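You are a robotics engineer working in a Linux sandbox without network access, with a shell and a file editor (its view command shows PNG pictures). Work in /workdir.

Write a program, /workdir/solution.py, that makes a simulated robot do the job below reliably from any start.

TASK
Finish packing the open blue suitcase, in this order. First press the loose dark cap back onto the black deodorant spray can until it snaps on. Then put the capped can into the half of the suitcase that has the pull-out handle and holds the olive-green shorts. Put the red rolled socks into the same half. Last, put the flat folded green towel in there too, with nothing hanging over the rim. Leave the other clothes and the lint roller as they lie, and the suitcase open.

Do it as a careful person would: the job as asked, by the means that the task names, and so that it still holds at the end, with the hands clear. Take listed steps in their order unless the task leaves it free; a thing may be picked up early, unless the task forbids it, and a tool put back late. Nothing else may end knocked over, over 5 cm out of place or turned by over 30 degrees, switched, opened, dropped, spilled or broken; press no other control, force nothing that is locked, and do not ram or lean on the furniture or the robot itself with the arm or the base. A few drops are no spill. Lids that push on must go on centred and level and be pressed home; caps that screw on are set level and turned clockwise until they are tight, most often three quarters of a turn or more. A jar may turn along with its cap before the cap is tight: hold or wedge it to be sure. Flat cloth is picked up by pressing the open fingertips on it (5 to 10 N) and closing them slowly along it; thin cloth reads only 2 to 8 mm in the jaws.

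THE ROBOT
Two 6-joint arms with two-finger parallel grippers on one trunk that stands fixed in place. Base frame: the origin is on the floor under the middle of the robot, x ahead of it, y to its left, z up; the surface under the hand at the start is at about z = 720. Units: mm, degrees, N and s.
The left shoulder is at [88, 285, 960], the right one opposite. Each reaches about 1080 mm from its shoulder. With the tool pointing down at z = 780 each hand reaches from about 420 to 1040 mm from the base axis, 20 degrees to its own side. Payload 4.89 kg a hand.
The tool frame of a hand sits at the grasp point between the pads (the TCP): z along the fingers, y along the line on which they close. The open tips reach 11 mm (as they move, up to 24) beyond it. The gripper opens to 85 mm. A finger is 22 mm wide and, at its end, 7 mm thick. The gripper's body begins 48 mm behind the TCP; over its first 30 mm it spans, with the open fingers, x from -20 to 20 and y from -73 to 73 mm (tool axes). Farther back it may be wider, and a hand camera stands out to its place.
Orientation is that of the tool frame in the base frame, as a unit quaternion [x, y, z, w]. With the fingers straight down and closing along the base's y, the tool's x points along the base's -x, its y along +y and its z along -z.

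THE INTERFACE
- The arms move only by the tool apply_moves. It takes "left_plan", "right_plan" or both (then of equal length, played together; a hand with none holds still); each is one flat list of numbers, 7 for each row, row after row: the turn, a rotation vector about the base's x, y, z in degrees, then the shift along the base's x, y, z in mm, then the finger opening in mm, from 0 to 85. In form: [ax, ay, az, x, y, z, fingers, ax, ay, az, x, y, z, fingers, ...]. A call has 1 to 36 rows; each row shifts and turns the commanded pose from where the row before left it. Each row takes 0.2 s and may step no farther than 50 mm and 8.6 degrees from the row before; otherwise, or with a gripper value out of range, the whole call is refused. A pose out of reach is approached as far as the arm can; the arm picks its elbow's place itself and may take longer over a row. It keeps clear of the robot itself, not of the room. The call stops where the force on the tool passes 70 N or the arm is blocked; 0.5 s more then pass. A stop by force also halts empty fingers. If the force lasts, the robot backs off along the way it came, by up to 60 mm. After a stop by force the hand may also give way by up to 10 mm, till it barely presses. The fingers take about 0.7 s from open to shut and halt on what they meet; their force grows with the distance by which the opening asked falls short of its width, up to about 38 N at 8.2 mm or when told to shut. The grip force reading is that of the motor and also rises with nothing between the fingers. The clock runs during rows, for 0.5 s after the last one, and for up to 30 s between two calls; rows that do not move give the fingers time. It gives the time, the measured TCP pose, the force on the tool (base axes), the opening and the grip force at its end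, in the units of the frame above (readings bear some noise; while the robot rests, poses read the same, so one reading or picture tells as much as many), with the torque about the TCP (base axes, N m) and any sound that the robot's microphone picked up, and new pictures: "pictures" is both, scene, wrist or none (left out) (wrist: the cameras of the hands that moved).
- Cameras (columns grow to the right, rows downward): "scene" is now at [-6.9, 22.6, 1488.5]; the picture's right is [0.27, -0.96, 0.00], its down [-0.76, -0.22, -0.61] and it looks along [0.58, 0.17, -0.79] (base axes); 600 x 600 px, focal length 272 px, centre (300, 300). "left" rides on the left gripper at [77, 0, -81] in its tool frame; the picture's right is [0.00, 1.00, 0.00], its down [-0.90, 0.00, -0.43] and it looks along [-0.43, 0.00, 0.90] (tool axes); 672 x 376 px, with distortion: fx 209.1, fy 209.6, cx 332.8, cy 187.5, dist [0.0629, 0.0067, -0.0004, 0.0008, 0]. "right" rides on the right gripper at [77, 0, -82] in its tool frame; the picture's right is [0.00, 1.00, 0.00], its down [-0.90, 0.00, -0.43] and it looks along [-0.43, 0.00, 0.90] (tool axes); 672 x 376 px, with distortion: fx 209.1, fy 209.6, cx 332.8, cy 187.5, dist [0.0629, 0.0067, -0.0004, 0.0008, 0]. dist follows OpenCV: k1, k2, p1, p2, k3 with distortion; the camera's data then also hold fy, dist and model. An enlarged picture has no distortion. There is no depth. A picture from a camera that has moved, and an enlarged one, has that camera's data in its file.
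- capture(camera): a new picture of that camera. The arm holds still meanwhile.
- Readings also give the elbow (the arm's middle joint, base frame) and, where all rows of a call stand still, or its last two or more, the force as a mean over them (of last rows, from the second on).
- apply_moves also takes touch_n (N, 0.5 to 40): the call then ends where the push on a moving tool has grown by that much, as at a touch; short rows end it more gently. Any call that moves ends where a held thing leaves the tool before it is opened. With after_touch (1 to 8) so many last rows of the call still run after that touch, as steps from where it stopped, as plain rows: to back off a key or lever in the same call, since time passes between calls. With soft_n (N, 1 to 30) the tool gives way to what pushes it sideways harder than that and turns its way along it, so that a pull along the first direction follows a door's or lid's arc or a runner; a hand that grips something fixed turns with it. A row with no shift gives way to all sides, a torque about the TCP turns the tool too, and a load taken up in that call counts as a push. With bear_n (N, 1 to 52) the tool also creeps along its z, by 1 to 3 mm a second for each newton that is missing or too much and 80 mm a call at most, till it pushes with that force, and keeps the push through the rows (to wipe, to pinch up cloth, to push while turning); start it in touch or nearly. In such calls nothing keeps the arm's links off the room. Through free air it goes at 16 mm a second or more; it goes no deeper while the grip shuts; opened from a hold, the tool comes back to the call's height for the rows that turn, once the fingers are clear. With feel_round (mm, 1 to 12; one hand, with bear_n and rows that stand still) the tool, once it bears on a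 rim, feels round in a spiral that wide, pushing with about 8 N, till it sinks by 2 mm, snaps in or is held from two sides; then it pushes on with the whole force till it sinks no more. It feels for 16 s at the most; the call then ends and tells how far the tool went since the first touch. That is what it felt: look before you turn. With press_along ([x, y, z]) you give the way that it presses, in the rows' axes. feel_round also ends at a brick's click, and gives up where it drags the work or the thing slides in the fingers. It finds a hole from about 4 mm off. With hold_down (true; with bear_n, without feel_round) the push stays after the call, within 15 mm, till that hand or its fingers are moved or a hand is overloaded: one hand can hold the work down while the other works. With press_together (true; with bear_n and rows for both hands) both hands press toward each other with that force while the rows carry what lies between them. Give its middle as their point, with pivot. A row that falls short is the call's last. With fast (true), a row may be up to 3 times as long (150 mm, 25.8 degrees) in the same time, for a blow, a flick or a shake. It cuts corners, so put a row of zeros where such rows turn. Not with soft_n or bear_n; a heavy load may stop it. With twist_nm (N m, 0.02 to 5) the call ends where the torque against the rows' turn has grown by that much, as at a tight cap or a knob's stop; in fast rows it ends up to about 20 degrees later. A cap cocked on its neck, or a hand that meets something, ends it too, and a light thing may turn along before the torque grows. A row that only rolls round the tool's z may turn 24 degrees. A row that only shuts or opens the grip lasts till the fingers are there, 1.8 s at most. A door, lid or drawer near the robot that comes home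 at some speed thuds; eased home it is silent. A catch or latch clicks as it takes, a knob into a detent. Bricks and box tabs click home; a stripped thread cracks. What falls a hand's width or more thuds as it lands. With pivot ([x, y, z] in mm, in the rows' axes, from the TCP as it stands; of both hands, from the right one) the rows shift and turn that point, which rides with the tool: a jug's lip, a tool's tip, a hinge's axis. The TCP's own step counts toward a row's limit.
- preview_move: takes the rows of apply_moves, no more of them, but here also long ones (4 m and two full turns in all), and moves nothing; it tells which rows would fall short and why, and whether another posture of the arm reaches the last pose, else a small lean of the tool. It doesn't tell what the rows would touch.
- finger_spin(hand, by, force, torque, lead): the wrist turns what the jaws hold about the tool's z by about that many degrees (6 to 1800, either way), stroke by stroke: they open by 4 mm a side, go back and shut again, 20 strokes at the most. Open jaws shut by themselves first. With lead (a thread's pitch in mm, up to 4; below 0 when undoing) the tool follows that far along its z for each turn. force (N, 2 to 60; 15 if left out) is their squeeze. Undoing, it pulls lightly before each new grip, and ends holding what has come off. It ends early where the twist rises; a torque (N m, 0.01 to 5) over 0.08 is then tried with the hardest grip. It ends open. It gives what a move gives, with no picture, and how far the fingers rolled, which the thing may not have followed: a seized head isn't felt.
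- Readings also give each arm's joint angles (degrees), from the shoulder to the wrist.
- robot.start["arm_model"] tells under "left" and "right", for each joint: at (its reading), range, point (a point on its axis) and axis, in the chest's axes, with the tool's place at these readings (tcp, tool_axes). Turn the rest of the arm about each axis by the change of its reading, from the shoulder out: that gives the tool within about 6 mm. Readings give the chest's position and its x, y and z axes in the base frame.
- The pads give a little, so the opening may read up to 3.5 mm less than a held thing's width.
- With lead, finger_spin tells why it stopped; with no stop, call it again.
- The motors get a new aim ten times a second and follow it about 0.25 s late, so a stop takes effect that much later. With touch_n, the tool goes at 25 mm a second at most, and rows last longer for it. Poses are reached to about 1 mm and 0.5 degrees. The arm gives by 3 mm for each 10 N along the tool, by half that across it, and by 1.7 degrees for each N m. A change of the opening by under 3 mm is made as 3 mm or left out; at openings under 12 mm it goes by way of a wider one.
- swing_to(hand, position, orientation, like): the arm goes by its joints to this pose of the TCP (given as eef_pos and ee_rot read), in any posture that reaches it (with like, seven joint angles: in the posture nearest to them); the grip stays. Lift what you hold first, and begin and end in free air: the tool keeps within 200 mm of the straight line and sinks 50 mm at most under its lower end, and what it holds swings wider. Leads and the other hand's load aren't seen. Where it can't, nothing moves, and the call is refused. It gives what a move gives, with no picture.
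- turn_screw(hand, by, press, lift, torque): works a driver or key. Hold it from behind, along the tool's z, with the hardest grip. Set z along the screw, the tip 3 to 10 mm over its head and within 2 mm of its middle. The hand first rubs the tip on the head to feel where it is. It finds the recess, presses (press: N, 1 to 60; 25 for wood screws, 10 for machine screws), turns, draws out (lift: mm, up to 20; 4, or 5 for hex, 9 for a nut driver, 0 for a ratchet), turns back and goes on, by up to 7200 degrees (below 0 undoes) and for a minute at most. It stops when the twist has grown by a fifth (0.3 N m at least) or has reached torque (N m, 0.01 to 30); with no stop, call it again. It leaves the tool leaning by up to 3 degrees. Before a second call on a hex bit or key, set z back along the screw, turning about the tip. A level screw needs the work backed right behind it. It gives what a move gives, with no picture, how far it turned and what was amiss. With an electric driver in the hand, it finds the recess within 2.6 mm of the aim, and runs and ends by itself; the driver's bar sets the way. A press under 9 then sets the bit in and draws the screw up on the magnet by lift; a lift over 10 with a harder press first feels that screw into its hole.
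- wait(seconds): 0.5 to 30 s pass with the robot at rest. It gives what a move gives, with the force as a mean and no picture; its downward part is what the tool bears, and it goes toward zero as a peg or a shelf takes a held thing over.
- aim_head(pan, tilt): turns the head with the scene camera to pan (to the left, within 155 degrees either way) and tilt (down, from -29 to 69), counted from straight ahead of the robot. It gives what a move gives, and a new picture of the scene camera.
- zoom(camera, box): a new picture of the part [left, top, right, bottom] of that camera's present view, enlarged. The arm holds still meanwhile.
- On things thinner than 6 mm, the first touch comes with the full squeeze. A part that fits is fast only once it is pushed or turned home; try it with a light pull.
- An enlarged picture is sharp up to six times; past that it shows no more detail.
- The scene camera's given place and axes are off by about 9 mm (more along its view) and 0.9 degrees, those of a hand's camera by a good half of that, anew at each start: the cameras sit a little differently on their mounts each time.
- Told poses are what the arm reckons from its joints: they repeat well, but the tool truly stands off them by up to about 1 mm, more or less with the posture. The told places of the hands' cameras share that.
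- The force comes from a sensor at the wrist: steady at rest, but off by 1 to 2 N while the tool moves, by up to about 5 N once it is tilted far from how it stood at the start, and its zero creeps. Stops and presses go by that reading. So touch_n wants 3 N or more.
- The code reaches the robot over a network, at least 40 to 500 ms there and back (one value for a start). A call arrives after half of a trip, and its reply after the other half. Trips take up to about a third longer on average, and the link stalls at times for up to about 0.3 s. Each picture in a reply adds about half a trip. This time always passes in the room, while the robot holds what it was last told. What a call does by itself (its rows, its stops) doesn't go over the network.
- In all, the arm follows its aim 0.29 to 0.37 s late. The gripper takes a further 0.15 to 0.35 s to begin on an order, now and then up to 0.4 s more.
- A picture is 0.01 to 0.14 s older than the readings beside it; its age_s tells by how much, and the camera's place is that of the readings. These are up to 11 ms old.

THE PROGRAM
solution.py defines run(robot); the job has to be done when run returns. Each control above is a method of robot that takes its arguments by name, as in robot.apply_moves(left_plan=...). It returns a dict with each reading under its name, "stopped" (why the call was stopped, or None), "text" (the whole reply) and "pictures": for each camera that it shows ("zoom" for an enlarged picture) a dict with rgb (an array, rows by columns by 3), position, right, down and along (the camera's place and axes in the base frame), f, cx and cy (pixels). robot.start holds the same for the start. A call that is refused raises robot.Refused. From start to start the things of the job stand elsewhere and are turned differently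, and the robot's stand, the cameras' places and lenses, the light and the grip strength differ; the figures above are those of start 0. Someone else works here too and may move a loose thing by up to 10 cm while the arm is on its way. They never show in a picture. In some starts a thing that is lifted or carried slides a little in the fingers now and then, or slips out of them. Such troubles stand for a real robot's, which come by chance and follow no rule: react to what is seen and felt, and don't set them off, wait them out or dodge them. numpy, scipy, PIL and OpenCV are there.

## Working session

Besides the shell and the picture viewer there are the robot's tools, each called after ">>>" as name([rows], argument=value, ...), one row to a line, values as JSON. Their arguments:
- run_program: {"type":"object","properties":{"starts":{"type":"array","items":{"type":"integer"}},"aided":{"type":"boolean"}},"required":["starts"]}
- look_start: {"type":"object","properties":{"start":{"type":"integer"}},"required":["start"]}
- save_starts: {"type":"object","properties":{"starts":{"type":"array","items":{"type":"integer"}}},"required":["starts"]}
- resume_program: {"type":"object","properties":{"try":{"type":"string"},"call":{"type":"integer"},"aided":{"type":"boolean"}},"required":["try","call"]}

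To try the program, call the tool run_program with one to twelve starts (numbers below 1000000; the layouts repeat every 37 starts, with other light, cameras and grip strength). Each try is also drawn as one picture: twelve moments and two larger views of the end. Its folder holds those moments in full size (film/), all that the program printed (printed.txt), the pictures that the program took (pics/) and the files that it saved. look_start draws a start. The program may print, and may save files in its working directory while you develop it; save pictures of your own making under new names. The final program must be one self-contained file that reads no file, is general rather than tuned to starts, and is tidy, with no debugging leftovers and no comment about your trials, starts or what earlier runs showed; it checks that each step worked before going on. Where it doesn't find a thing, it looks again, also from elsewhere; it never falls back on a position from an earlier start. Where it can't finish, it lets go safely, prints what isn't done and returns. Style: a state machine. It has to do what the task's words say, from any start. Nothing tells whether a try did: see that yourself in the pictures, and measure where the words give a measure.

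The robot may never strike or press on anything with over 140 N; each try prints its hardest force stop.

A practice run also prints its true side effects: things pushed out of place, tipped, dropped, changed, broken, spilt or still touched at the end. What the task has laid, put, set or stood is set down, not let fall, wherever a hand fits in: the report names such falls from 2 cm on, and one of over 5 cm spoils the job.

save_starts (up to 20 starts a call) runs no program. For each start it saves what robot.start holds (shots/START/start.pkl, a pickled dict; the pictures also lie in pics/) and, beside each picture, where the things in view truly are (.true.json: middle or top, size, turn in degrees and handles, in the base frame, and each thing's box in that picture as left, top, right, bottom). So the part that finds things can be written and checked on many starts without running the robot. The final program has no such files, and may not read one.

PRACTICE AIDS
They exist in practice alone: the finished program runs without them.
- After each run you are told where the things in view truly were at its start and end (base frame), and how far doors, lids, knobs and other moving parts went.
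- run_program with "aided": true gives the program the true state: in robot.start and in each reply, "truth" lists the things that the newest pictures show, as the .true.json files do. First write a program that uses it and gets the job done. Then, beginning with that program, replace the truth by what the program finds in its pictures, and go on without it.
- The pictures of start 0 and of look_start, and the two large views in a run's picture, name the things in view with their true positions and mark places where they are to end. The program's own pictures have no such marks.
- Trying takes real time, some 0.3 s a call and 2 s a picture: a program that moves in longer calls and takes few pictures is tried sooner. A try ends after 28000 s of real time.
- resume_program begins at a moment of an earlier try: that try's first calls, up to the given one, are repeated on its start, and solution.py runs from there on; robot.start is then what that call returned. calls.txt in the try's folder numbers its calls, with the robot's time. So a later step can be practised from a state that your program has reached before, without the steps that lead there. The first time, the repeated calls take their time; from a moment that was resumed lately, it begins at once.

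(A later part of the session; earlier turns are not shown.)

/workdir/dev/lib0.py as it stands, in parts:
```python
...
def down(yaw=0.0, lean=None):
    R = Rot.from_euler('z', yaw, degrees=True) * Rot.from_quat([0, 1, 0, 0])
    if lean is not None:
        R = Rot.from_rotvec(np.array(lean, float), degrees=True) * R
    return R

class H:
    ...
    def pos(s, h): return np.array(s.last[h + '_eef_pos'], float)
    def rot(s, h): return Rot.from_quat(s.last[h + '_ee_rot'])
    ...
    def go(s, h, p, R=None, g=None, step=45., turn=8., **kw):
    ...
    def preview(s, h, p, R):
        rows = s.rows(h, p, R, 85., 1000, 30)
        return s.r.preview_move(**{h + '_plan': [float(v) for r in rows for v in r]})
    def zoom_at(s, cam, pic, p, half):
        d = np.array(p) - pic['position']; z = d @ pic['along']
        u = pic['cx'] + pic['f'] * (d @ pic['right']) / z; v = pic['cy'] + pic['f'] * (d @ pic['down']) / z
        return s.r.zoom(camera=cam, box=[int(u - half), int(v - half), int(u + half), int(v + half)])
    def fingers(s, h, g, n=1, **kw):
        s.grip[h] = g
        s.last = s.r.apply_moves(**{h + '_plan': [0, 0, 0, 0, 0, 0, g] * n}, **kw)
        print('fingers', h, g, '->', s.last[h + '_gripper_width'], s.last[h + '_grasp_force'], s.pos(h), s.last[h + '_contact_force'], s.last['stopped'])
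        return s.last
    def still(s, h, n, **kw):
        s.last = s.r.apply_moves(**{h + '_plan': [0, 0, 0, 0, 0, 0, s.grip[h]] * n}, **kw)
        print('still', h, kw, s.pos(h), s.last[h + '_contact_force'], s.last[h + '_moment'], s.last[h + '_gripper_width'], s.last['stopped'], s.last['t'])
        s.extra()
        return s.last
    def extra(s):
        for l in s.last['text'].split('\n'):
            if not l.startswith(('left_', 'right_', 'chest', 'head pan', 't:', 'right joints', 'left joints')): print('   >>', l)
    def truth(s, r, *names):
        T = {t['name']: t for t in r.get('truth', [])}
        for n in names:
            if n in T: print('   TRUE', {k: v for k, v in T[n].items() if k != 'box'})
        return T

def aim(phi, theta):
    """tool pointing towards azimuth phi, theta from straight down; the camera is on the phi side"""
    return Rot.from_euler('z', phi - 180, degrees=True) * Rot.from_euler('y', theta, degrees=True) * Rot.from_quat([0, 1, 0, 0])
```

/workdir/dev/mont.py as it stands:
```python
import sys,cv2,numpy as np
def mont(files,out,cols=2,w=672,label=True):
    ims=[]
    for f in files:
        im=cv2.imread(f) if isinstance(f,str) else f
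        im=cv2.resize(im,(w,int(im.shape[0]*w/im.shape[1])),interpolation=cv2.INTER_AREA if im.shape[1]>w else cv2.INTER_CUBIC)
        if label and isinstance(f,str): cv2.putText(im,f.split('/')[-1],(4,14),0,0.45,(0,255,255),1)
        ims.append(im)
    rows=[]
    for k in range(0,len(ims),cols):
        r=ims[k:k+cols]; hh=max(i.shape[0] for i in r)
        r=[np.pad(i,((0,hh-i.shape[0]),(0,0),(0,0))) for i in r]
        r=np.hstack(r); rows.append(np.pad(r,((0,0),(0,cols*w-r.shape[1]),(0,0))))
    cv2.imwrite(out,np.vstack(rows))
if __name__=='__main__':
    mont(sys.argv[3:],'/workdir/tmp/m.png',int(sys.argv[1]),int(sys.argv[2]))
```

View /workdir/tmp/m.png

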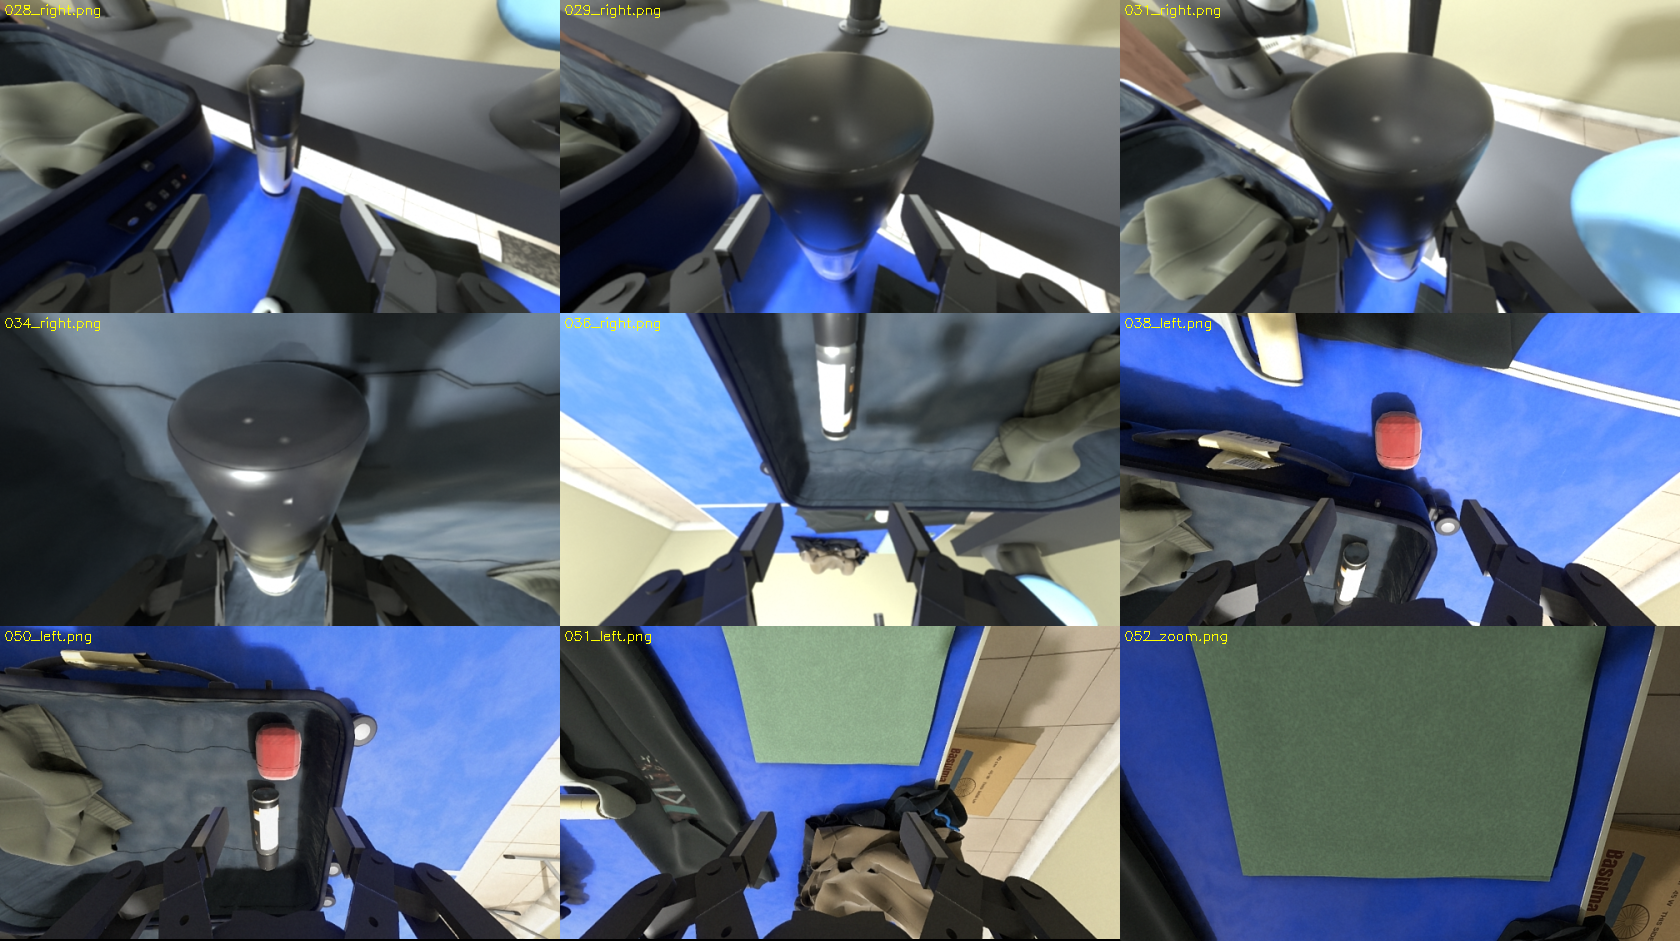

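```bash
cd /workdir; cat > dev/e5.py <<'E'
def run(robot):
    h = H(robot)
    sc = robot.capture(camera='scene')['pictures']['scene']
    p = np.array([275., 650., 730.])
    R = down(-90)
    print(h.preview('left', p, R)['text'])
    r = h.go('left', p + [0, 0, 120], R, g=60)
    r = h.go('left', p + [0, 0, 35], R, g=60)
    r = h.go('left', p + [0, 0, 0], R, step=3, touch_n=4, pictures='wrist'); h.truth(r, 'folded towel')
    h.still('left', 4, bear_n=7)
    rows = []
    for g in np.linspace(56, 0, 15): rows += [0, 0, 0, 0, 0, 0, float(g)]
    rows += [0, 0, 0, 0, 0, 0, 0] * 3
    h.last = r = robot.apply_moves(left_plan=rows, bear_n=7, pictures='wrist'); h.grip['left'] = 0
    print(h.pos('left'), r['left_gripper_width'], r['left_grasp_force'], r['left_contact_force']); h.truth(r, 'folded towel')
    r = h.go('left', [340, 650, 850], step=15, pictures='wrist'); h.truth(r, 'folded towel'); h.extra()
    r = h.go('left', [400, 650, 1080], step=20, pictures='wrist'); h.truth(r, 'folded towel'); h.extra()
    r = h.go('left', [600, 250, 1100], step=25, pictures='both'); h.truth(r, 'folded towel'); h.extra()
    r = h.go('left', [630, -130, 1080], step=25, pictures='both'); h.truth(r, 'folded towel'); h.extra()
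    h.zoom_at('scene', sc, [560, -130, 880], 100)
    r = h.go('left', [630, -130, 935], step=20, pictures='both'); h.truth(r, 'folded towel'); h.extra()
    r = h.go('left', [560, -130, 850], step=15, pictures='both'); h.truth(r, 'folded towel'); h.extra()
    r = h.go('left', [470, -130, 785], step=15, pictures='both'); h.truth(r, 'folded towel'); h.extra()
    h.zoom_at('scene', sc, [560, -130, 780], 100)
    h.fingers('left', 50)
    r = h.go('left', [470, -130, 950], step=25, pictures='both'); h.truth(r, 'folded towel'); h.extra()
    r = h.go('left', [500, 400, 1050], pictures='both'); h.truth(r, 'folded towel'); h.extra()
    h.zoom_at('scene', sc, [560, -130, 780], 100)
E
cat dev/lib0.py dev/e5.py > solution.py
```

```text
(no output)
```

>>> resume_program(try="006_start0", call=41, aided=true)

```text
start 0: the program ran to its end; ended at 130 s after 20 calls; force stops 0; side effects: none; picture: runs/007_start0/film.png
truly, at the start (base frame, mm): deodorant can middle [242.0, 136.0, 797.0], turned -142.0 degrees; suitcase middle [511.0, -134.0, 780.0], turned -90.0 degrees; clean rolled socks middle [700.0, 120.0, 748.0]; folded towel middle [352.0, 650.0, 725.0], its own corners [[457.0, 801.0, 723.0], [449.0, 799.0, 729.0], [450.0, 501.0, 728.0], [453.0, 503.0, 723.0]], 53% lying open; baggage label middle [528.0, 67.0, 816.0], its own corners [[497.0, 66.0, 794.0], [568.0, 69.0, 798.0], [537.0, 67.0, 829.0], [514.0, 67.0, 835.0]], 24% lying open; suitcase pull handle middle [407.0, -148.0, 734.0], slid to 0.0 (shut 0.0, open 400.0); olive shorts middle [331.0, -106.0, 770.0], its own corners (two of the hem, then the upper outer ends) [[258.0, 11.0, 792.0], [258.0, -207.0, 756.0], [416.0, -184.0, 747.0], [373.0, 26.0, 747.0]], the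 middle of its top edge [374.0, -105.0, 747.0], 27% lying open; back left castor middle [802.0, 11.0, 754.0], turned to 2.2 degrees (shut 0.0, open 360.0); back left wheel middle [822.0, 1.0, 754.0], turned to -0.0 degrees (shut 0.0, open 360.0); lid middle [350.0, 110.0, 741.0], turned -90.0 degrees; dirt-bike t-shirt middle [539.0, 327.0, 726.0], its own corners (two of the hem, then the upper outer ends) [[229.0, 272.0, 731.0], [228.0, 269.0, 727.0], [728.0, 295.0, 725.0], [708.0, 422.0, 732.0]], the middle of its top edge [808.0, 373.0, 722.0], 51% lying open; grey lint roller roll middle [532.0, 213.0, 748.0], turned to -0.7 degrees (shut 0.0, open 360.0)
truly, at the end (base frame, mm): deodorant can middle [680.0, -182.0, 770.0], turned 0.0 degrees; suitcase middle [511.0, -134.0, 780.0], turned -90.0 degrees; clean rolled socks middle [701.0, -30.0, 774.0]; folded towel middle [543.0, -130.0, 764.0], its own corners [[598.0, -56.0, 749.0], [641.0, -35.0, 763.0], [592.0, -224.0, 754.0], [599.0, -205.0, 749.0]], 31% lying open; suitcase lid middle [512.0, -553.0, 750.0], turned to 180.0 degrees (shut 0.0, open 180.0); dirt-bike t-shirt middle [539.0, 327.0, 726.0], its own corners (two of the hem, then the upper outer ends) [[229.0, 272.0, 731.0], [228.0, 269.0, 727.0], [728.0, 295.0, 725.0], [708.0, 422.0, 732.0]], the middle of its top edge [808.0, 373.0, 722.0], 51% lying open; grey lint roller roll middle [532.0, 213.0, 748.0], turned to -0.7 degrees (shut 0.0, open 360.0); lint roller middle [455.0, 208.0, 745.0], turned -86.0 degrees; baggage label middle [528.0, 67.0, 816.0], its own corners [[497.0, 66.0, 794.0], [568.0, 69.0, 798.0], [537.0, 67.0, 829.0], [514.0, 67.0, 835.0]], 24% lying open; lid middle [681.0, -251.0, 770.0], turned 1.0 degrees
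truly, parts that move: suitcase pull handle slides from 0 (shut) to 400 (open) mm: 0 at the start, 0 to 0 on the way, 0 at the end; back left castor turns from 0 (shut) to 360 (open) degrees: 2.2 at the start, 2.2 to 2.3 on the way, 2.3 at the end; back left wheel turns from 0 (shut) to 360 (open) degrees: -0 at the start, -0 to -0 on the way, -0 at the end; grey lint roller roll turns from 0 (shut) to 360 (open) degrees: -0.7 at the start, -0.7 to -0.7 on the way, -0.7 at the end; third lock dial turns from 0 (shut) to 324 (open) degrees: 252 at the start, 252 to 252 on the way, 252 at the end; pull handle release button slides from 0 (shut) to 4 (open) mm: -0 at the start, -0 to -0 on the way, -0 at the end; suitcase lid turns from 0 (shut) to 180 (open) degrees: 180 at the start, 180 to 180 on the way, 180 at the end; back right wheel turns from 0 (shut) to 360 (open) degrees: 0 at the start, 0 to 0 on the way, 0 at the end
.0, 836.0], [641.0, -55.0, 875.0], [634.0, -195.0, 876.0], [611.0, -191.0, 849.0]], 'lies_open': 0.14}
go left [ 630 -130  935] -> [ 629.7 -130.4  935.3] rot err 0.0 J [34.4, 44.6, 0.0, 57.9, 102.5, 90.3, -56.0] F [-0.2, -0.2, 0.0] w 11.8 t 117.5
   TRUE {'name': 'folded towel', 'centre': [631.0, -136.0, 832.0], 'corners': [[688.0, -218.0, 839.0], [670.0, -39.0, 796.0], [571.0, -73.0, 833.0], [624.0, -256.0, 855.0]], 'top_z': 935.0, 'own_corners': [[617.0, -60.0, 749.0], [666.0, -66.0, 749.0], [638.0, -199.0, 749.0], [622.0, -190.0, 749.0]], 'lies_open': 0.17}
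go left [ 560 -130  850] -> [ 560.  -129.8  849.8] rot err 0.11 J [37.4, 42.1, 0.0, 75.8, 117.9, 90.3, -53.0] F [0.0, 0.0, 0.1] w 11.8 t 119.9
   TRUE {'name': 'folded towel', 'centre': [595.0, -129.0, 781.0], 'corners': [[651.0, -217.0, 770.0], [637.0, -28.0, 757.0], [523.0, -63.0, 769.0], [578.0, -252.0, 774.0]], 'top_z': 850.0, 'own_corners': [[617.0, -59.0, 749.0], [677.0, -72.0, 755.0], [608.0, -222.0, 751.0], [615.0, -200.0, 749.0]], 'lies_open': 0.21}
go left [ 470 -130  785] -> [ 470.5 -129.9  785.4] rot err 0.34 J [42.0, 40.5, 0.0, 90.1, 130.6, 90.1, -48.3] F [0.8, -0.2, 2.9] w 12.2 t 122.2
   TRUE {'name': 'folded towel', 'centre': [540.0, -130.0, 765.0], 'corners': [[639.0, -36.0, 764.0], [456.0, -65.0, 763.0], [507.0, -269.0, 770.0], [592.0, -223.0, 754.0]], 'top_z': 802.0, 'own_corners': [[598.0, -56.0, 749.0], [639.0, -36.0, 764.0], [592.0, -223.0, 754.0], [599.0, -203.0, 749.0]], 'lies_open': 0.29}
fingers left 50 -> 50.2 0.1 [ 470.3 -129.6  784.3] [-0.2, -0.5, 0.6] None
go left [ 470 -130  950] -> [ 470.5 -130.4  951.1] rot err 0.0 J [42.1, 29.1, 0.0, 81.5, 110.5, 90.1, -48.3] F [-0.1, 0.0, -0.3] w 50.2 t 125.9
   TRUE {'name': 'folded towel', 'centre': [543.0, -130.0, 764.0], 'corners': [[634.0, -104.0, 750.0], [584.0, -11.0, 762.0], [446.0, -88.0, 751.0], [507.0, -270.0, 769.0]], 'top_z': 803.0, 'own_corners': [[598.0, -56.0, 749.0], [641.0, -35.0, 763.0], [592.0, -224.0, 754.0], [599.0, -205.0, 749.0]], 'lies_open': 0.31}
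go left [ 500  400 1050] -> [ 500.   400.4 1049.4] rot err 0.11 J [-15.1, -8.4, 0.0, 111.4, 103.0, 90.0, -105.5] F [-0.1, -0.4, 0.1] w 50.2 t 129.4
   TRUE {'name': 'folded towel', 'centre': [543.0, -130.0, 764.0], 'corners': [[634.0, -104.0, 750.0], [584.0, -11.0, 762.0], [446.0, -88.0, 751.0], [507.0, -270.0, 769.0]], 'top_z': 803.0, 'own_corners': [[598.0, -56.0, 749.0], [641.0, -35.0, 763.0], [592.0, -224.0, 754.0], [599.0, -205.0, 749.0]], 'lies_open': 0.31}
```

```bash
cd /workdir; cat runs/007_start0/printed.txt | cut -c1-330 | sed "s/'name': 'folded towel', //" | head -20; cd runs/007_start0/pics; python3 ../../../dev/mont.py 3 560 $(ls *_left.png | tail -11 | head -6) $(ls *_zoom.png | tail -3)
```

```text
every row is in reach
go left [275. 650. 850.] -> [276.  649.7 849.5] rot err 0.11 J [-72.0, -11.4, 0.0, 148.1, 136.8, 89.9, -162.0] F [0.4, -0.2, 0.4] w 60.4 t 91.0
go left [275. 650. 765.] -> [275.3 650.3 765.1] rot err 0.18 J [-72.0, 8.6, 0.0, 153.4, 162.1, 90.0, -161.9] F [0.1, 0.2, -0.1] w 60.4 t 92.2
STOP stopped in row 10 (left hand): the force on the tool changed by as much as was asked; the commanded pose now lies on the row's line, as far along as the tool got
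go left [275. 650. 730.] -> [275.3 650.3 745.2] rot err 0.44 J [-72.2, 14.6, 0.0, 154.0, 168.6, 89.9, -162.6] F [-0.4, -0.5, 2.8] w 60.4 t 94.7
   TRUE {'centre': [352.0, 650.0, 725.0], 'corners': [[453.0, 503.0, 723.0], [457.0, 801.0, 723.0], [246.0, 798.0, 723.0], [244.0, 498.0, 723.0]], 'top_z': 731.0, 'own_corners': [[457.0, 801.0, 723.0], [449.0, 799.0, 729.0], [450.0, 501.0, 728.0], [453.0, 503.0, 723.0]], 'lies_open': 0.53}
still left {'bear_n': 7} [275.4 650.2 744.1] [0.0, -0.3, 5.3] [0.05, -0.18, 0.01] 60.8 None 96.3
[274.8 650.7 749.8] 14.1 35.3 [-0.4, -0.1, 6.8]
   TRUE {'centre': [336.0, 650.0, 727.0], 'corners': [[436.0, 509.0, 723.0], [442.0, 795.0, 723.0], [231.0, 789.0, 723.0], [227.0, 510.0, 723.0]], 'top_z': 748.0, 'own_corners': [[442.0, 795.0, 723.0], [434.0, 792.0, 729.0], [433.0, 507.0, 728.0], [436.0, 509.0, 723.0]], 'lies_open': 0.47}
go left [340 650 850] -> [339.3 648.8 847.5] rot err 0.11 J [-61.2, -3.2, 0.0, 142.0, 139.0, 89.9, -151.6] F [0.0, -0.7, -0.7] w 11.8 t 103.3
   TRUE {'centre': [357.0, 647.0, 762.0], 'corners': [[427.0, 801.0, 723.0], [305.0, 765.0, 758.0], [265.0, 552.0, 792.0], [425.0, 504.0, 723.0]], 'top_z': 847.0, 'own_corners': [[427.0, 801.0, 723.0], [419.0, 797.0, 729.0], [422.0, 502.0, 728.0], [425.0, 504.0, 723.0]], 'lies_open': 0.34}
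go left [ 400  650 1080] -> [ 400.6  650.2 1080.6] rot err 0.0 J [-53.1, -13.7, 0.0, 111.1, 97.6, 90.0, -143.4] F [-0.1, -0.1, -1.0] w 11.8 t 106.7
   TRUE {'centre': [403.0, 647.0, 971.0], 'corners': [[459.0, 560.0, 986.0], [406.0, 754.0, 947.0], [323.0, 702.0, 982.0], [392.0, 525.0, 999.0]], 'top_z': 1080.0, 'own_corners': [[393.0, 718.0, 835.0], [406.0, 717.0, 873.0], [413.0, 586.0, 876.0], [393.0, 588.0, 848.0]], 'lies_open': 0.14}
go left [ 600  250 1100] -> [ 600.9  251.2 1100. ] rot err 0.16 J [3.8, 8.2, 0.0, 87.5, 95.8, 90.2, -86.7] F [0.0, -0.2, -0.6] w 11.8 t 111.0
   TRUE {'centre': [605.0, 249.0, 991.0], 'corners': [[657.0, 159.0, 1005.0], [606.0, 360.0, 969.0], [525.0, 300.0, 1001.0], [590.0, 126.0, 1019.0]], 'top_z': 1100.0, 'own_corners': [[602.0, 321.0, 855.0], [615.0, 326.0, 894.0], [609.0, 188.0, 895.0], [589.0, 193.0, 867.0]], 'lies_open': 0.15}
go left [ 630 -130 1080] -> [ 629.7 -129.5 1080.9] rot err 0.0 J [34.3, 43.5, 0.0, 38.5, 81.9, 90.3, -56.1] F [0.1, 0.4, -0.5] w 11.8 t 115.0
   TRUE {'centre': [632.0, -132.0, 972.0], 'corners': [[686.0, -222.0, 986.0], [636.0, -21.0, 950.0], [555.0, -79.0, 982.0], [620.0, -256.0, 1001.0]], 'top_z': 1081.0, 'own_corners': [[626.0, -60.0, 836.0], [641.0, -55.0, 875.0], [634.0, -195.0, 876.0], [611.0, -191.0, 849.0]], 'lies_open': 0.14}
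go left [ 630 -130  935] -> [ 629.7 -130.4  935.3] rot err 0.0 J [34.4, 44.6, 0.0, 57.9, 102.5, 90.3, -56.0] F [-0.2, -0.2, 0.0] w 11.8 t 117.5
   TRUE {'centre': [631.0, -136.0, 832.0], 'corners': [[688.0, -218.0, 839.0], [670.0, -39.0, 796.0], [571.0, -73.0, 833.0], [624.0, -256.0, 855.0]], 'top_z': 935.0, 'own_corners': [[617.0, -60.0, 749.0], [666.0, -66.0, 749.0], [638.0, -199.0, 749.0], [622.0, -190.0, 749.0]], 'lies_open': 0.17}
go left [ 560 -130  850] -> [ 560.  -129.8  849.8] rot err 0.11 J [37.4, 42.1, 0.0, 75.8, 117.9, 90.3, -53.0] F [0.0, 0.0, 0.1] w 11.8 t 119.9
```

View /workdir/tmp/m.png

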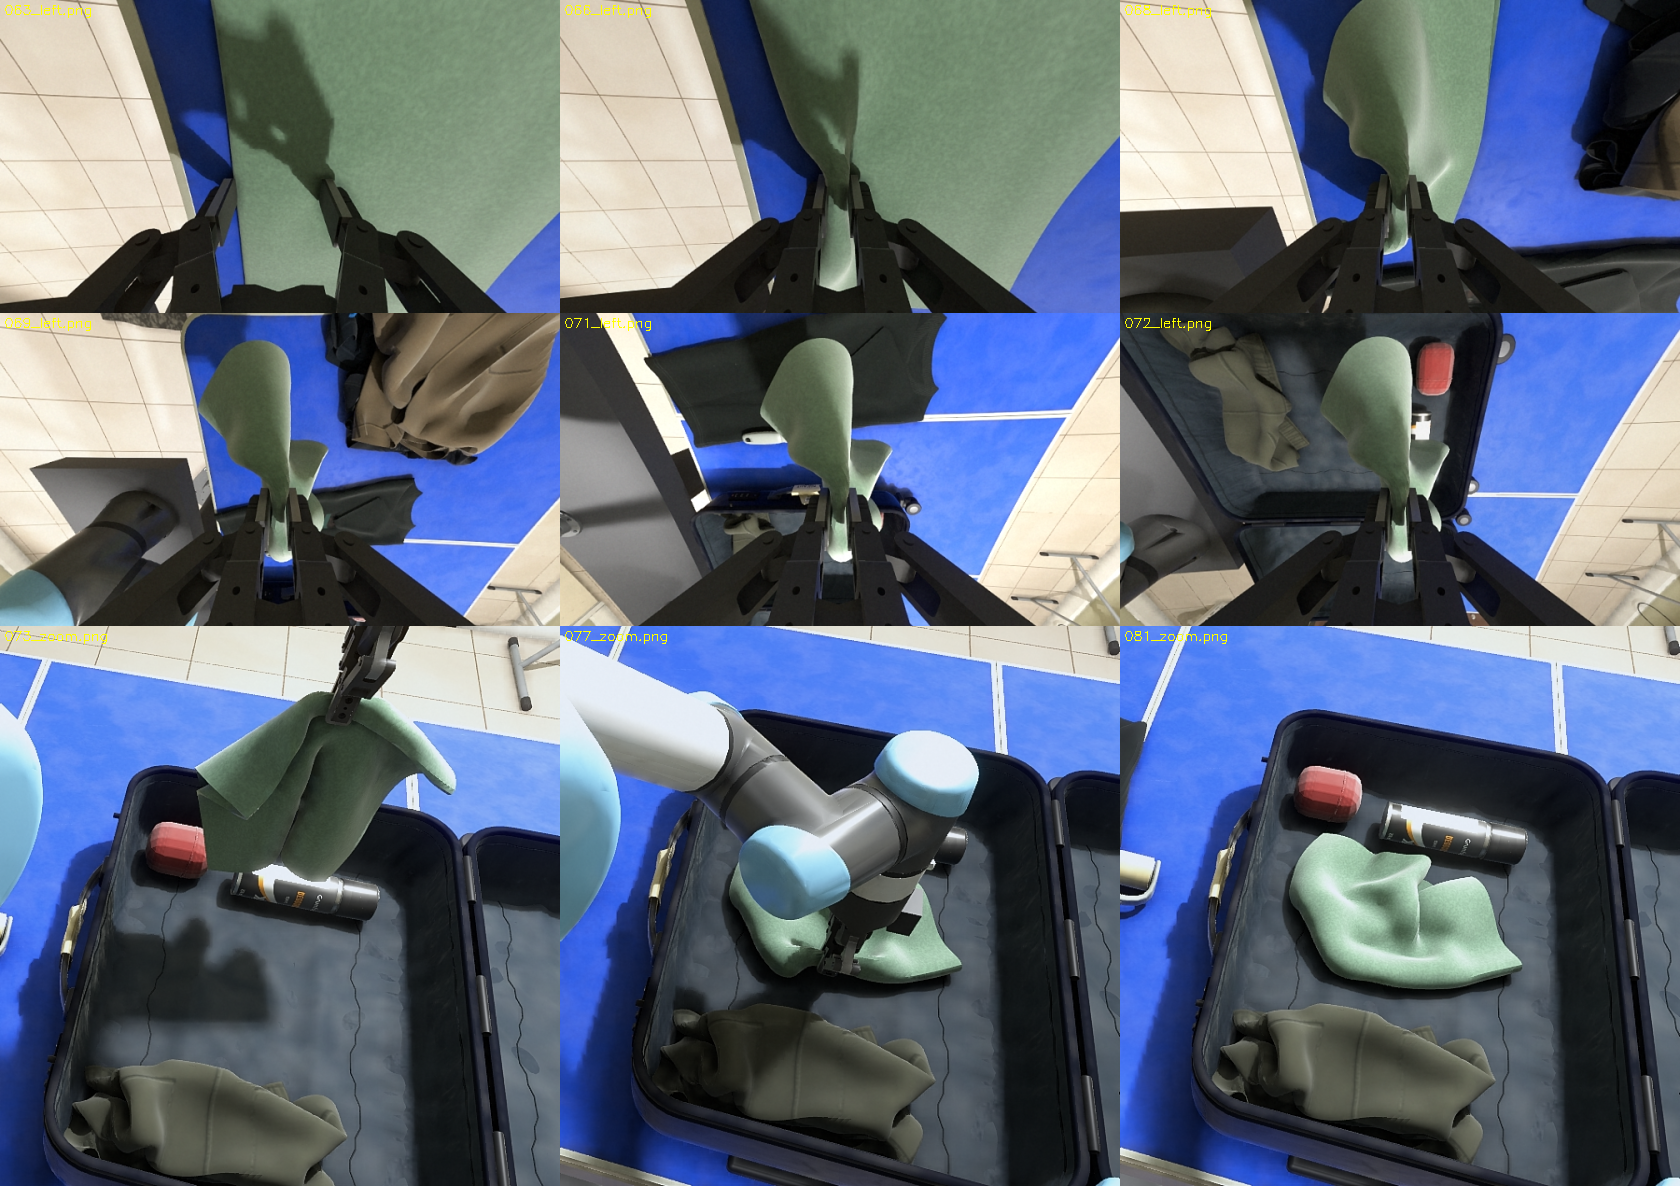

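```bash
cd /workdir; cat >> dev/lib0.py <<'E'

def path(h, hand, pts, step=15., **kw):
    rows = []; p = h.pos(hand); R0 = h.rot(hand)
    for q, R in pts:
        q = np.array(q, float); R = R0 if R is None else R
        dr = (R * R0.inv()).as_rotvec(degrees=True)
        n = max(1, math.ceil(np.linalg.norm(q - p) / step), math.ceil(np.linalg.norm(dr) / 6))
        rows += [list(dr / n) + list((q - p) / n) + [h.grip[hand]]] * n
        p = q; R0 = R
    while rows:
        h.last = h.r.apply_moves(**{hand + '_plan': [float(v) for r in rows[:36] for v in r]}, **(kw if len(rows) <= 36 else {}))
        rows = rows[36:]
        if h.last['stopped']: print('STOP', h.last['stopped']); break
    print('path', hand, p, '->', h.pos(hand), h.last[hand + '_joint angles'], h.last[hand + '_contact_force'], h.last[hand + '_gripper_width'], h.last['t'])
    return h.last

def pinch(h, p, R, w=60, f=7):
    p = np.array([p[0], p[1], 730.])
    r = h.go('left', p + [0, 0, 120], R, g=w)
    r = h.go('left', p + [0, 0, 30], R, g=w)
    r = h.go('left', p + [0, 0, 0], R, step=3, touch_n=4)
    rows = [0, 0, 0, 0, 0, 0, w] * 4
    for g in np.linspace(w - 4, 0, w // 4): rows += [0, 0, 0, 0, 0, 0, float(g)]
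    rows += [0, 0, 0, 0, 0, 0, 0] * 3
    h.last = r = h.r.apply_moves(left_plan=rows, bear_n=f, pictures='wrist'); h.grip['left'] = 0
    print(h.pos('left'), r['left_gripper_width'], r['left_grasp_force'], r['left_contact_force']); h.truth(r, 'folded towel')
E
cat > dev/e5.py <<'E'
def run(robot):
    h = H(robot)
    sc = robot.capture(camera='scene')['pictures']['scene']
    pinch(h, [350, 778], down(0), 56)
    r = path(h, 'left', [([360, 750, 850], None), ([420, 620, 1150], None)], 20, pictures='wrist'); h.truth(r, 'folded towel'); h.extra()
    r = path(h, 'left', [([560, 250, 1180], None), ([535, -260, 1180], aim(290, 25) * Rot.from_euler('z', 110, degrees=True))], 30, pictures='both'); h.truth(r, 'folded towel'); h.extra()
    r = path(h, 'left', [([535, -270, 1050], None)], 20, pictures='both'); h.truth(r, 'folded towel'); h.extra()
    h.zoom_at('scene', sc, [560, -130, 880], 100)
    r = path(h, 'left', [([535, -240, 1000], None), ([535, -130, 900], down(0))], 15, pictures='both'); h.truth(r, 'folded towel'); h.extra()
    h.zoom_at('scene', sc, [560, -130, 880], 100)
    r = path(h, 'left', [([535, -25, 790], down(0))], 15, pictures='both'); h.truth(r, 'folded towel'); h.extra()
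    h.fingers('left', 35)
    r = h.go('left', [535, -25, 950], step=25, pictures='both'); h.truth(r, 'folded towel'); h.extra()
    r = h.go('left', [500, 400, 1050], pictures='both'); h.truth(r, 'folded towel'); h.extra()
    h.zoom_at('scene', sc, [560, -130, 780], 100)
E
cat dev/lib0.py dev/e5.py > solution.py
```

```text
(no output)
```

>>> resume_program(try="006_start0", call=41, aided=true)

```text
start 0: the program ran to its end; ended at 127 s after 16 calls; force stops 0; side effects: none; picture: runs/008_start0/film.png
truly, at the start (base frame, mm): deodorant can middle [242.0, 136.0, 797.0], turned -142.0 degrees; suitcase middle [511.0, -134.0, 780.0], turned -90.0 degrees; clean rolled socks middle [700.0, 120.0, 748.0]; folded towel middle [352.0, 650.0, 725.0], its own corners [[457.0, 801.0, 723.0], [449.0, 799.0, 729.0], [450.0, 501.0, 728.0], [453.0, 503.0, 723.0]], 53% lying open; baggage label middle [528.0, 67.0, 816.0], its own corners [[497.0, 66.0, 794.0], [568.0, 69.0, 798.0], [537.0, 67.0, 829.0], [514.0, 67.0, 835.0]], 24% lying open; suitcase pull handle middle [407.0, -148.0, 734.0], slid to 0.0 (shut 0.0, open 400.0); olive shorts middle [331.0, -106.0, 770.0], its own corners (two of the hem, then the upper outer ends) [[258.0, 11.0, 792.0], [258.0, -207.0, 756.0], [416.0, -184.0, 747.0], [373.0, 26.0, 747.0]], the middle of its top edge [374.0, -105.0, 747.0], 27% lying open; back left castor middle [802.0, 11.0, 754.0], turned to 2.2 degrees (shut 0.0, open 360.0); back left wheel middle [822.0, 1.0, 754.0], turned to -0.0 degrees (shut 0.0, open 360.0); lid middle [350.0, 110.0, 741.0], turned -90.0 degrees; dirt-bike t-shirt middle [539.0, 327.0, 726.0], its own corners (two of the hem, then the upper outer ends) [[229.0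, 272.0, 731.0], [228.0, 269.0, 727.0], [728.0, 295.0, 725.0], [708.0, 422.0, 732.0]], the middle of its top edge [808.0, 373.0, 722.0], 51% lying open; grey lint roller roll middle [532.0, 213.0, 748.0], turned to -0.7 degrees (shut 0.0, open 360.0)
truly, at the end (base frame, mm): deodorant can middle [680.0, -182.0, 770.0], turned 0.0 degrees; suitcase middle [511.0, -134.0, 780.0], turned -90.0 degrees; clean rolled socks middle [701.0, -30.0, 774.0]; folded towel middle [514.0, -173.0, 760.0], its own corners [[576.0, -218.0, 749.0], [614.0, 25.0, 749.0], [602.0, -255.0, 759.0], [449.0, -285.0, 750.0]], 46% lying open; suitcase lid middle [512.0, -553.0, 750.0], turned to 180.0 degrees (shut 0.0, open 180.0); dirt-bike t-shirt middle [539.0, 327.0, 726.0], its own corners (two of the hem, then the upper outer ends) [[229.0, 272.0, 731.0], [228.0, 269.0, 727.0], [728.0, 295.0, 725.0], [708.0, 422.0, 732.0]], the middle of its top edge [808.0, 373.0, 722.0], 51% lying open; grey lint roller roll middle [532.0, 213.0, 748.0], turned to -0.7 degrees (shut 0.0, open 360.0); lint roller middle [455.0, 208.0, 745.0], turned -86.0 degrees; baggage label middle [528.0, 67.0, 816.0], its own corners [[497.0, 66.0, 794.0], [568.0, 69.0, 798.0], [537.0, 67.0, 829.0], [514.0, 67.0, 835.0]], 24% lying open; lid middle [681.0, -251.0, 770.0], turned 1.0 degrees
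truly, parts that move: suitcase pull handle slides from 0 (shut) to 400 (open) mm: 0 at the start, 0 to 0 on the way, 0 at the end; back left castor turns from 0 (shut) to 360 (open) degrees: 2.2 at the start, 2.2 to 2.2 on the way, 2.2 at the end; back left wheel turns from 0 (shut) to 360 (open) degrees: -0 at the start, -0 to -0 on the way, -0 at the end; grey lint roller roll turns from 0 (shut) to 360 (open) degrees: -0.7 at the start, -0.7 to -0.7 on the way, -0.7 at the end; suitcase lid turns from 0 (shut) to 180 (open) degrees: 180 at the start, 180 to 180 on the way, 180 at the end; pull handle release button slides from 0 (shut) to 4 (open) mm: -0 at the start, -0 to -0 on the way, -0 at the end; lid inner wheel turns from 0 (shut) to 360 (open) degrees: 0 at the start, 0 to 0 on the way, 0 at the end
, -342.0, 861.0]], 'top_z': 1182.0, 'own_corners': [[588.0, -274.0, 905.0], [567.0, -203.0, 1124.0], [593.0, -301.0, 901.0], [455.0, -289.0, 775.0]], 'lies_open': 0.18}
path left [ 535. -270. 1050.] -> [ 535.9 -269.3 1049.9] [43.0, 35.8, 0.0, 65.1, 123.8, 79.2, 45.1] [1.1, 1.1, 0.7] 4.6 113.2
   TRUE {'name': 'folded towel', 'centre': [519.0, -273.0, 865.0], 'corners': [[588.0, -224.0, 983.0], [450.0, -237.0, 775.0], [411.0, -323.0, 768.0], [614.0, -301.0, 866.0]], 'top_z': 1051.0, 'own_corners': [[583.0, -258.0, 768.0], [547.0, -218.0, 987.0], [600.0, -295.0, 769.0], [449.0, -285.0, 752.0]], 'lies_open': 0.18}
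path left [ 535. -130.  900.] -> [ 534.9 -130.7  900.1] [38.5, 37.0, 0.0, 76.7, 113.6, 89.5, 38.1] [-0.1, -0.2, 0.3] 4.6 117.2
   TRUE {'name': 'folded towel', 'centre': [519.0, -214.0, 786.0], 'corners': [[574.0, -317.0, 774.0], [603.0, -75.0, 866.0], [507.0, -108.0, 864.0], [411.0, -323.0, 769.0]], 'top_z': 899.0, 'own_corners': [[582.0, -231.0, 749.0], [582.0, -61.0, 863.0], [615.0, -273.0, 749.0], [449.0, -285.0, 752.0]], 'lies_open': 0.32}
path left [535. -25. 790.] -> [534.6 -25.  789.5] [31.4, 36.6, 0.0, 96.9, 133.4, 90.5, 31.5] [0.1, -0.3, 0.3] 4.6 120.3
   TRUE {'name': 'folded towel', 'centre': [515.0, -172.0, 762.0], 'corners': [[607.0, 21.0, 749.0], [491.0, -16.0, 767.0], [411.0, -302.0, 768.0], [570.0, -280.0, 758.0]], 'top_z': 792.0, 'own_corners': [[577.0, -218.0, 749.0], [607.0, 21.0, 749.0], [602.0, -254.0, 760.0], [449.0, -285.0, 750.0]], 'lies_open': 0.44}
fingers left 35 -> 35.7 0.0 [534.8 -25.  789.6] [0.1, -0.3, 0.1] None
go left [535 -25 950] -> [534.6 -25.1 950.5] rot err 0.16 J [31.5, 24.6, 0.0, 88.5, 113.1, 90.6, 31.6] F [-0.3, 0.2, -0.5] w 35.7 t 123.8
   TRUE {'name': 'folded towel', 'centre': [514.0, -173.0, 760.0], 'corners': [[614.0, 25.0, 749.0], [476.0, -19.0, 754.0], [410.0, -302.0, 768.0], [569.0, -283.0, 754.0]], 'top_z': 790.0, 'own_corners': [[576.0, -218.0, 749.0], [614.0, 25.0, 749.0], [602.0, -255.0, 759.0], [449.0, -285.0, 750.0]], 'lies_open': 0.46}
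go left [ 500  400 1050] -> [ 499.5  399.7 1049.3] rot err 0.11 J [-15.0, -8.7, 0.0, 111.9, 103.6, 90.2, -14.9] F [0.0, -0.4, -0.1] w 35.7 t 126.6
   TRUE {'name': 'folded towel', 'centre': [514.0, -173.0, 760.0], 'corners': [[614.0, 25.0, 749.0], [476.0, -19.0, 754.0], [410.0, -302.0, 768.0], [569.0, -283.0, 754.0]], 'top_z': 790.0, 'own_corners': [[576.0, -218.0, 749.0], [614.0, 25.0, 749.0], [602.0, -255.0, 759.0], [449.0, -285.0, 750.0]], 'lies_open': 0.46}
```

```bash
cd /workdir; d=$(ls -d runs/* | tail -1); cat $d/printed.txt | cut -c1-330 | sed "s/'name': 'folded towel', //" | head -30; cd $d/pics; python3 ../../../dev/mont.py 3 560 $(ls *_left.png | tail -8 | head -6) $(ls *_zoom.png | tail -3)
```

```text
go left [350. 778. 850.] -> [350.6 778.7 850.2] rot err 0.58 J [-67.7, 10.2, 0.0, 126.6, 136.5, 90.4, -67.7] F [-0.1, -0.7, 0.0] w 56.2 t 89.3
go left [350. 778. 760.] -> [349.9 777.7 759.5] rot err 0.26 J [-68.0, 22.8, 0.0, 130.7, 153.7, 89.8, -68.0] F [0.0, -0.2, 0.4] w 56.2 t 90.7
STOP stopped in row 7 (left hand): the force on the tool changed by as much as was asked; the commanded pose now lies on the row's line, as far along as the tool got
go left [350. 778. 730.] -> [350.4 777.9 745.7] rot err 0.23 J [-68.0, 25.0, 0.0, 130.8, 155.9, 89.8, -68.0] F [0.0, -0.5, 3.1] w 56.2 t 92.7
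[350.6 777.6 749.5] 4.9 38.3 [-0.4, -1.1, 6.3]
   TRUE {'centre': [353.0, 675.0, 726.0], 'corners': [[453.0, 529.0, 723.0], [456.0, 825.0, 723.0], [256.0, 824.0, 729.0], [244.0, 525.0, 723.0]], 'top_z': 749.0, 'own_corners': [[456.0, 825.0, 723.0], [433.0, 823.0, 729.0], [450.0, 526.0, 728.0], [453.0, 529.0, 723.0]], 'lies_open': 0.53}
path left [ 420.  620. 1150.] -> [ 419.6  621.5 1146.8] [-48.1, -13.9, 0.0, 101.5, 87.6, 90.2, -48.1] [0.0, 0.1, -0.9] 4.9 103.9
   TRUE {'centre': [407.0, 620.0, 959.0], 'corners': [[504.0, 610.0, 1030.0], [460.0, 724.0, 882.0], [337.0, 638.0, 781.0], [395.0, 522.0, 848.0]], 'top_z': 1146.0, 'own_corners': [[460.0, 724.0, 882.0], [476.0, 680.0, 1100.0], [479.0, 623.0, 860.0], [340.0, 603.0, 745.0]], 'lies_open': 0.17}
path left [ 535. -260. 1180.] -> [ 533.8 -259.5 1181. ] [42.6, 33.7, 0.0, 49.3, 105.8, 79.1, 44.7] [1.4, 1.4, 0.1] 4.6 111.0
   TRUE {'centre': [524.0, -268.0, 991.0], 'corners': [[618.0, -285.0, 1044.0], [590.0, -206.0, 1132.0], [432.0, -244.0, 830.0], [527.0, -342.0, 861.0]], 'top_z': 1182.0, 'own_corners': [[588.0, -274.0, 905.0], [567.0, -203.0, 1124.0], [593.0, -301.0, 901.0], [455.0, -289.0, 775.0]], 'lies_open': 0.18}
path left [ 535. -270. 1050.] -> [ 535.9 -269.3 1049.9] [43.0, 35.8, 0.0, 65.1, 123.8, 79.2, 45.1] [1.1, 1.1, 0.7] 4.6 113.2
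   TRUE {'centre': [519.0, -273.0, 865.0], 'corners': [[588.0, -224.0, 983.0], [450.0, -237.0, 775.0], [411.0, -323.0, 768.0], [614.0, -301.0, 866.0]], 'top_z': 1051.0, 'own_corners': [[583.0, -258.0, 768.0], [547.0, -218.0, 987.0], [600.0, -295.0, 769.0], [449.0, -285.0, 752.0]], 'lies_open': 0.18}
path left [ 535. -130.  900.] -> [ 534.9 -130.7  900.1] [38.5, 37.0, 0.0, 76.7, 113.6, 89.5, 38.1] [-0.1, -0.2, 0.3] 4.6 117.2
   TRUE {'centre': [519.0, -214.0, 786.0], 'corners': [[574.0, -317.0, 774.0], [603.0, -75.0, 866.0], [507.0, -108.0, 864.0], [411.0, -323.0, 769.0]], 'top_z': 899.0, 'own_corners': [[582.0, -231.0, 749.0], [582.0, -61.0, 863.0], [615.0, -273.0, 749.0], [449.0, -285.0, 752.0]], 'lies_open': 0.32}
path left [535. -25. 790.] -> [534.6 -25.  789.5] [31.4, 36.6, 0.0, 96.9, 133.4, 90.5, 31.5] [0.1, -0.3, 0.3] 4.6 120.3
   TRUE {'centre': [515.0, -172.0, 762.0], 'corners': [[607.0, 21.0, 749.0], [491.0, -16.0, 767.0], [411.0, -302.0, 768.0], [570.0, -280.0, 758.0]], 'top_z': 792.0, 'own_corners': [[577.0, -218.0, 749.0], [607.0, 21.0, 749.0], [602.0, -254.0, 760.0], [449.0, -285.0, 750.0]], 'lies_open': 0.44}
fingers left 35 -> 35.7 0.0 [534.8 -25.  789.6] [0.1, -0.3, 0.1] None
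go left [535 -25 950] -> [534.6 -25.1 950.5] rot err 0.16 J [31.5, 24.6, 0.0, 88.5, 113.1, 90.6, 31.6] F [-0.3, 0.2, -0.5] w 35.7 t 123.8
   TRUE {'centre': [514.0, -173.0, 760.0], 'corners': [[614.0, 25.0, 749.0], [476.0, -19.0, 754.0], [410.0, -302.0, 768.0], [569.0, -283.0, 754.0]], 'top_z': 790.0, 'own_corners': [[576.0, -218.0, 749.0], [614.0, 25.0, 749.0], [602.0, -255.0, 759.0], [449.0, -285.0, 750.0]], 'lies_open': 0.46}
go left [ 500  400 1050] -> [ 499.5  399.7 1049.3] rot err 0.11 J [-15.0, -8.7, 0.0, 111.9, 103.6, 90.2, -14.9] F [0.0, -0.4, -0.1] w 35.7 t 126.6
   TRUE {'centre': [514.0, -173.0, 760.0], 'corners': [[614.0, 25.0, 749.0], [476.0, -19.0, 754.0], [410.0, -302.0, 768.0], [569.0, -283.0, 754.0]], 'top_z': 790.0, 'own_corners': [[576.0, -218.0, 749.0], [614.0, 25.0, 749.0], [602.0, -255.0, 759.0], [449.0, -285.0, 750.0]], 'lies_open': 0.46}
```

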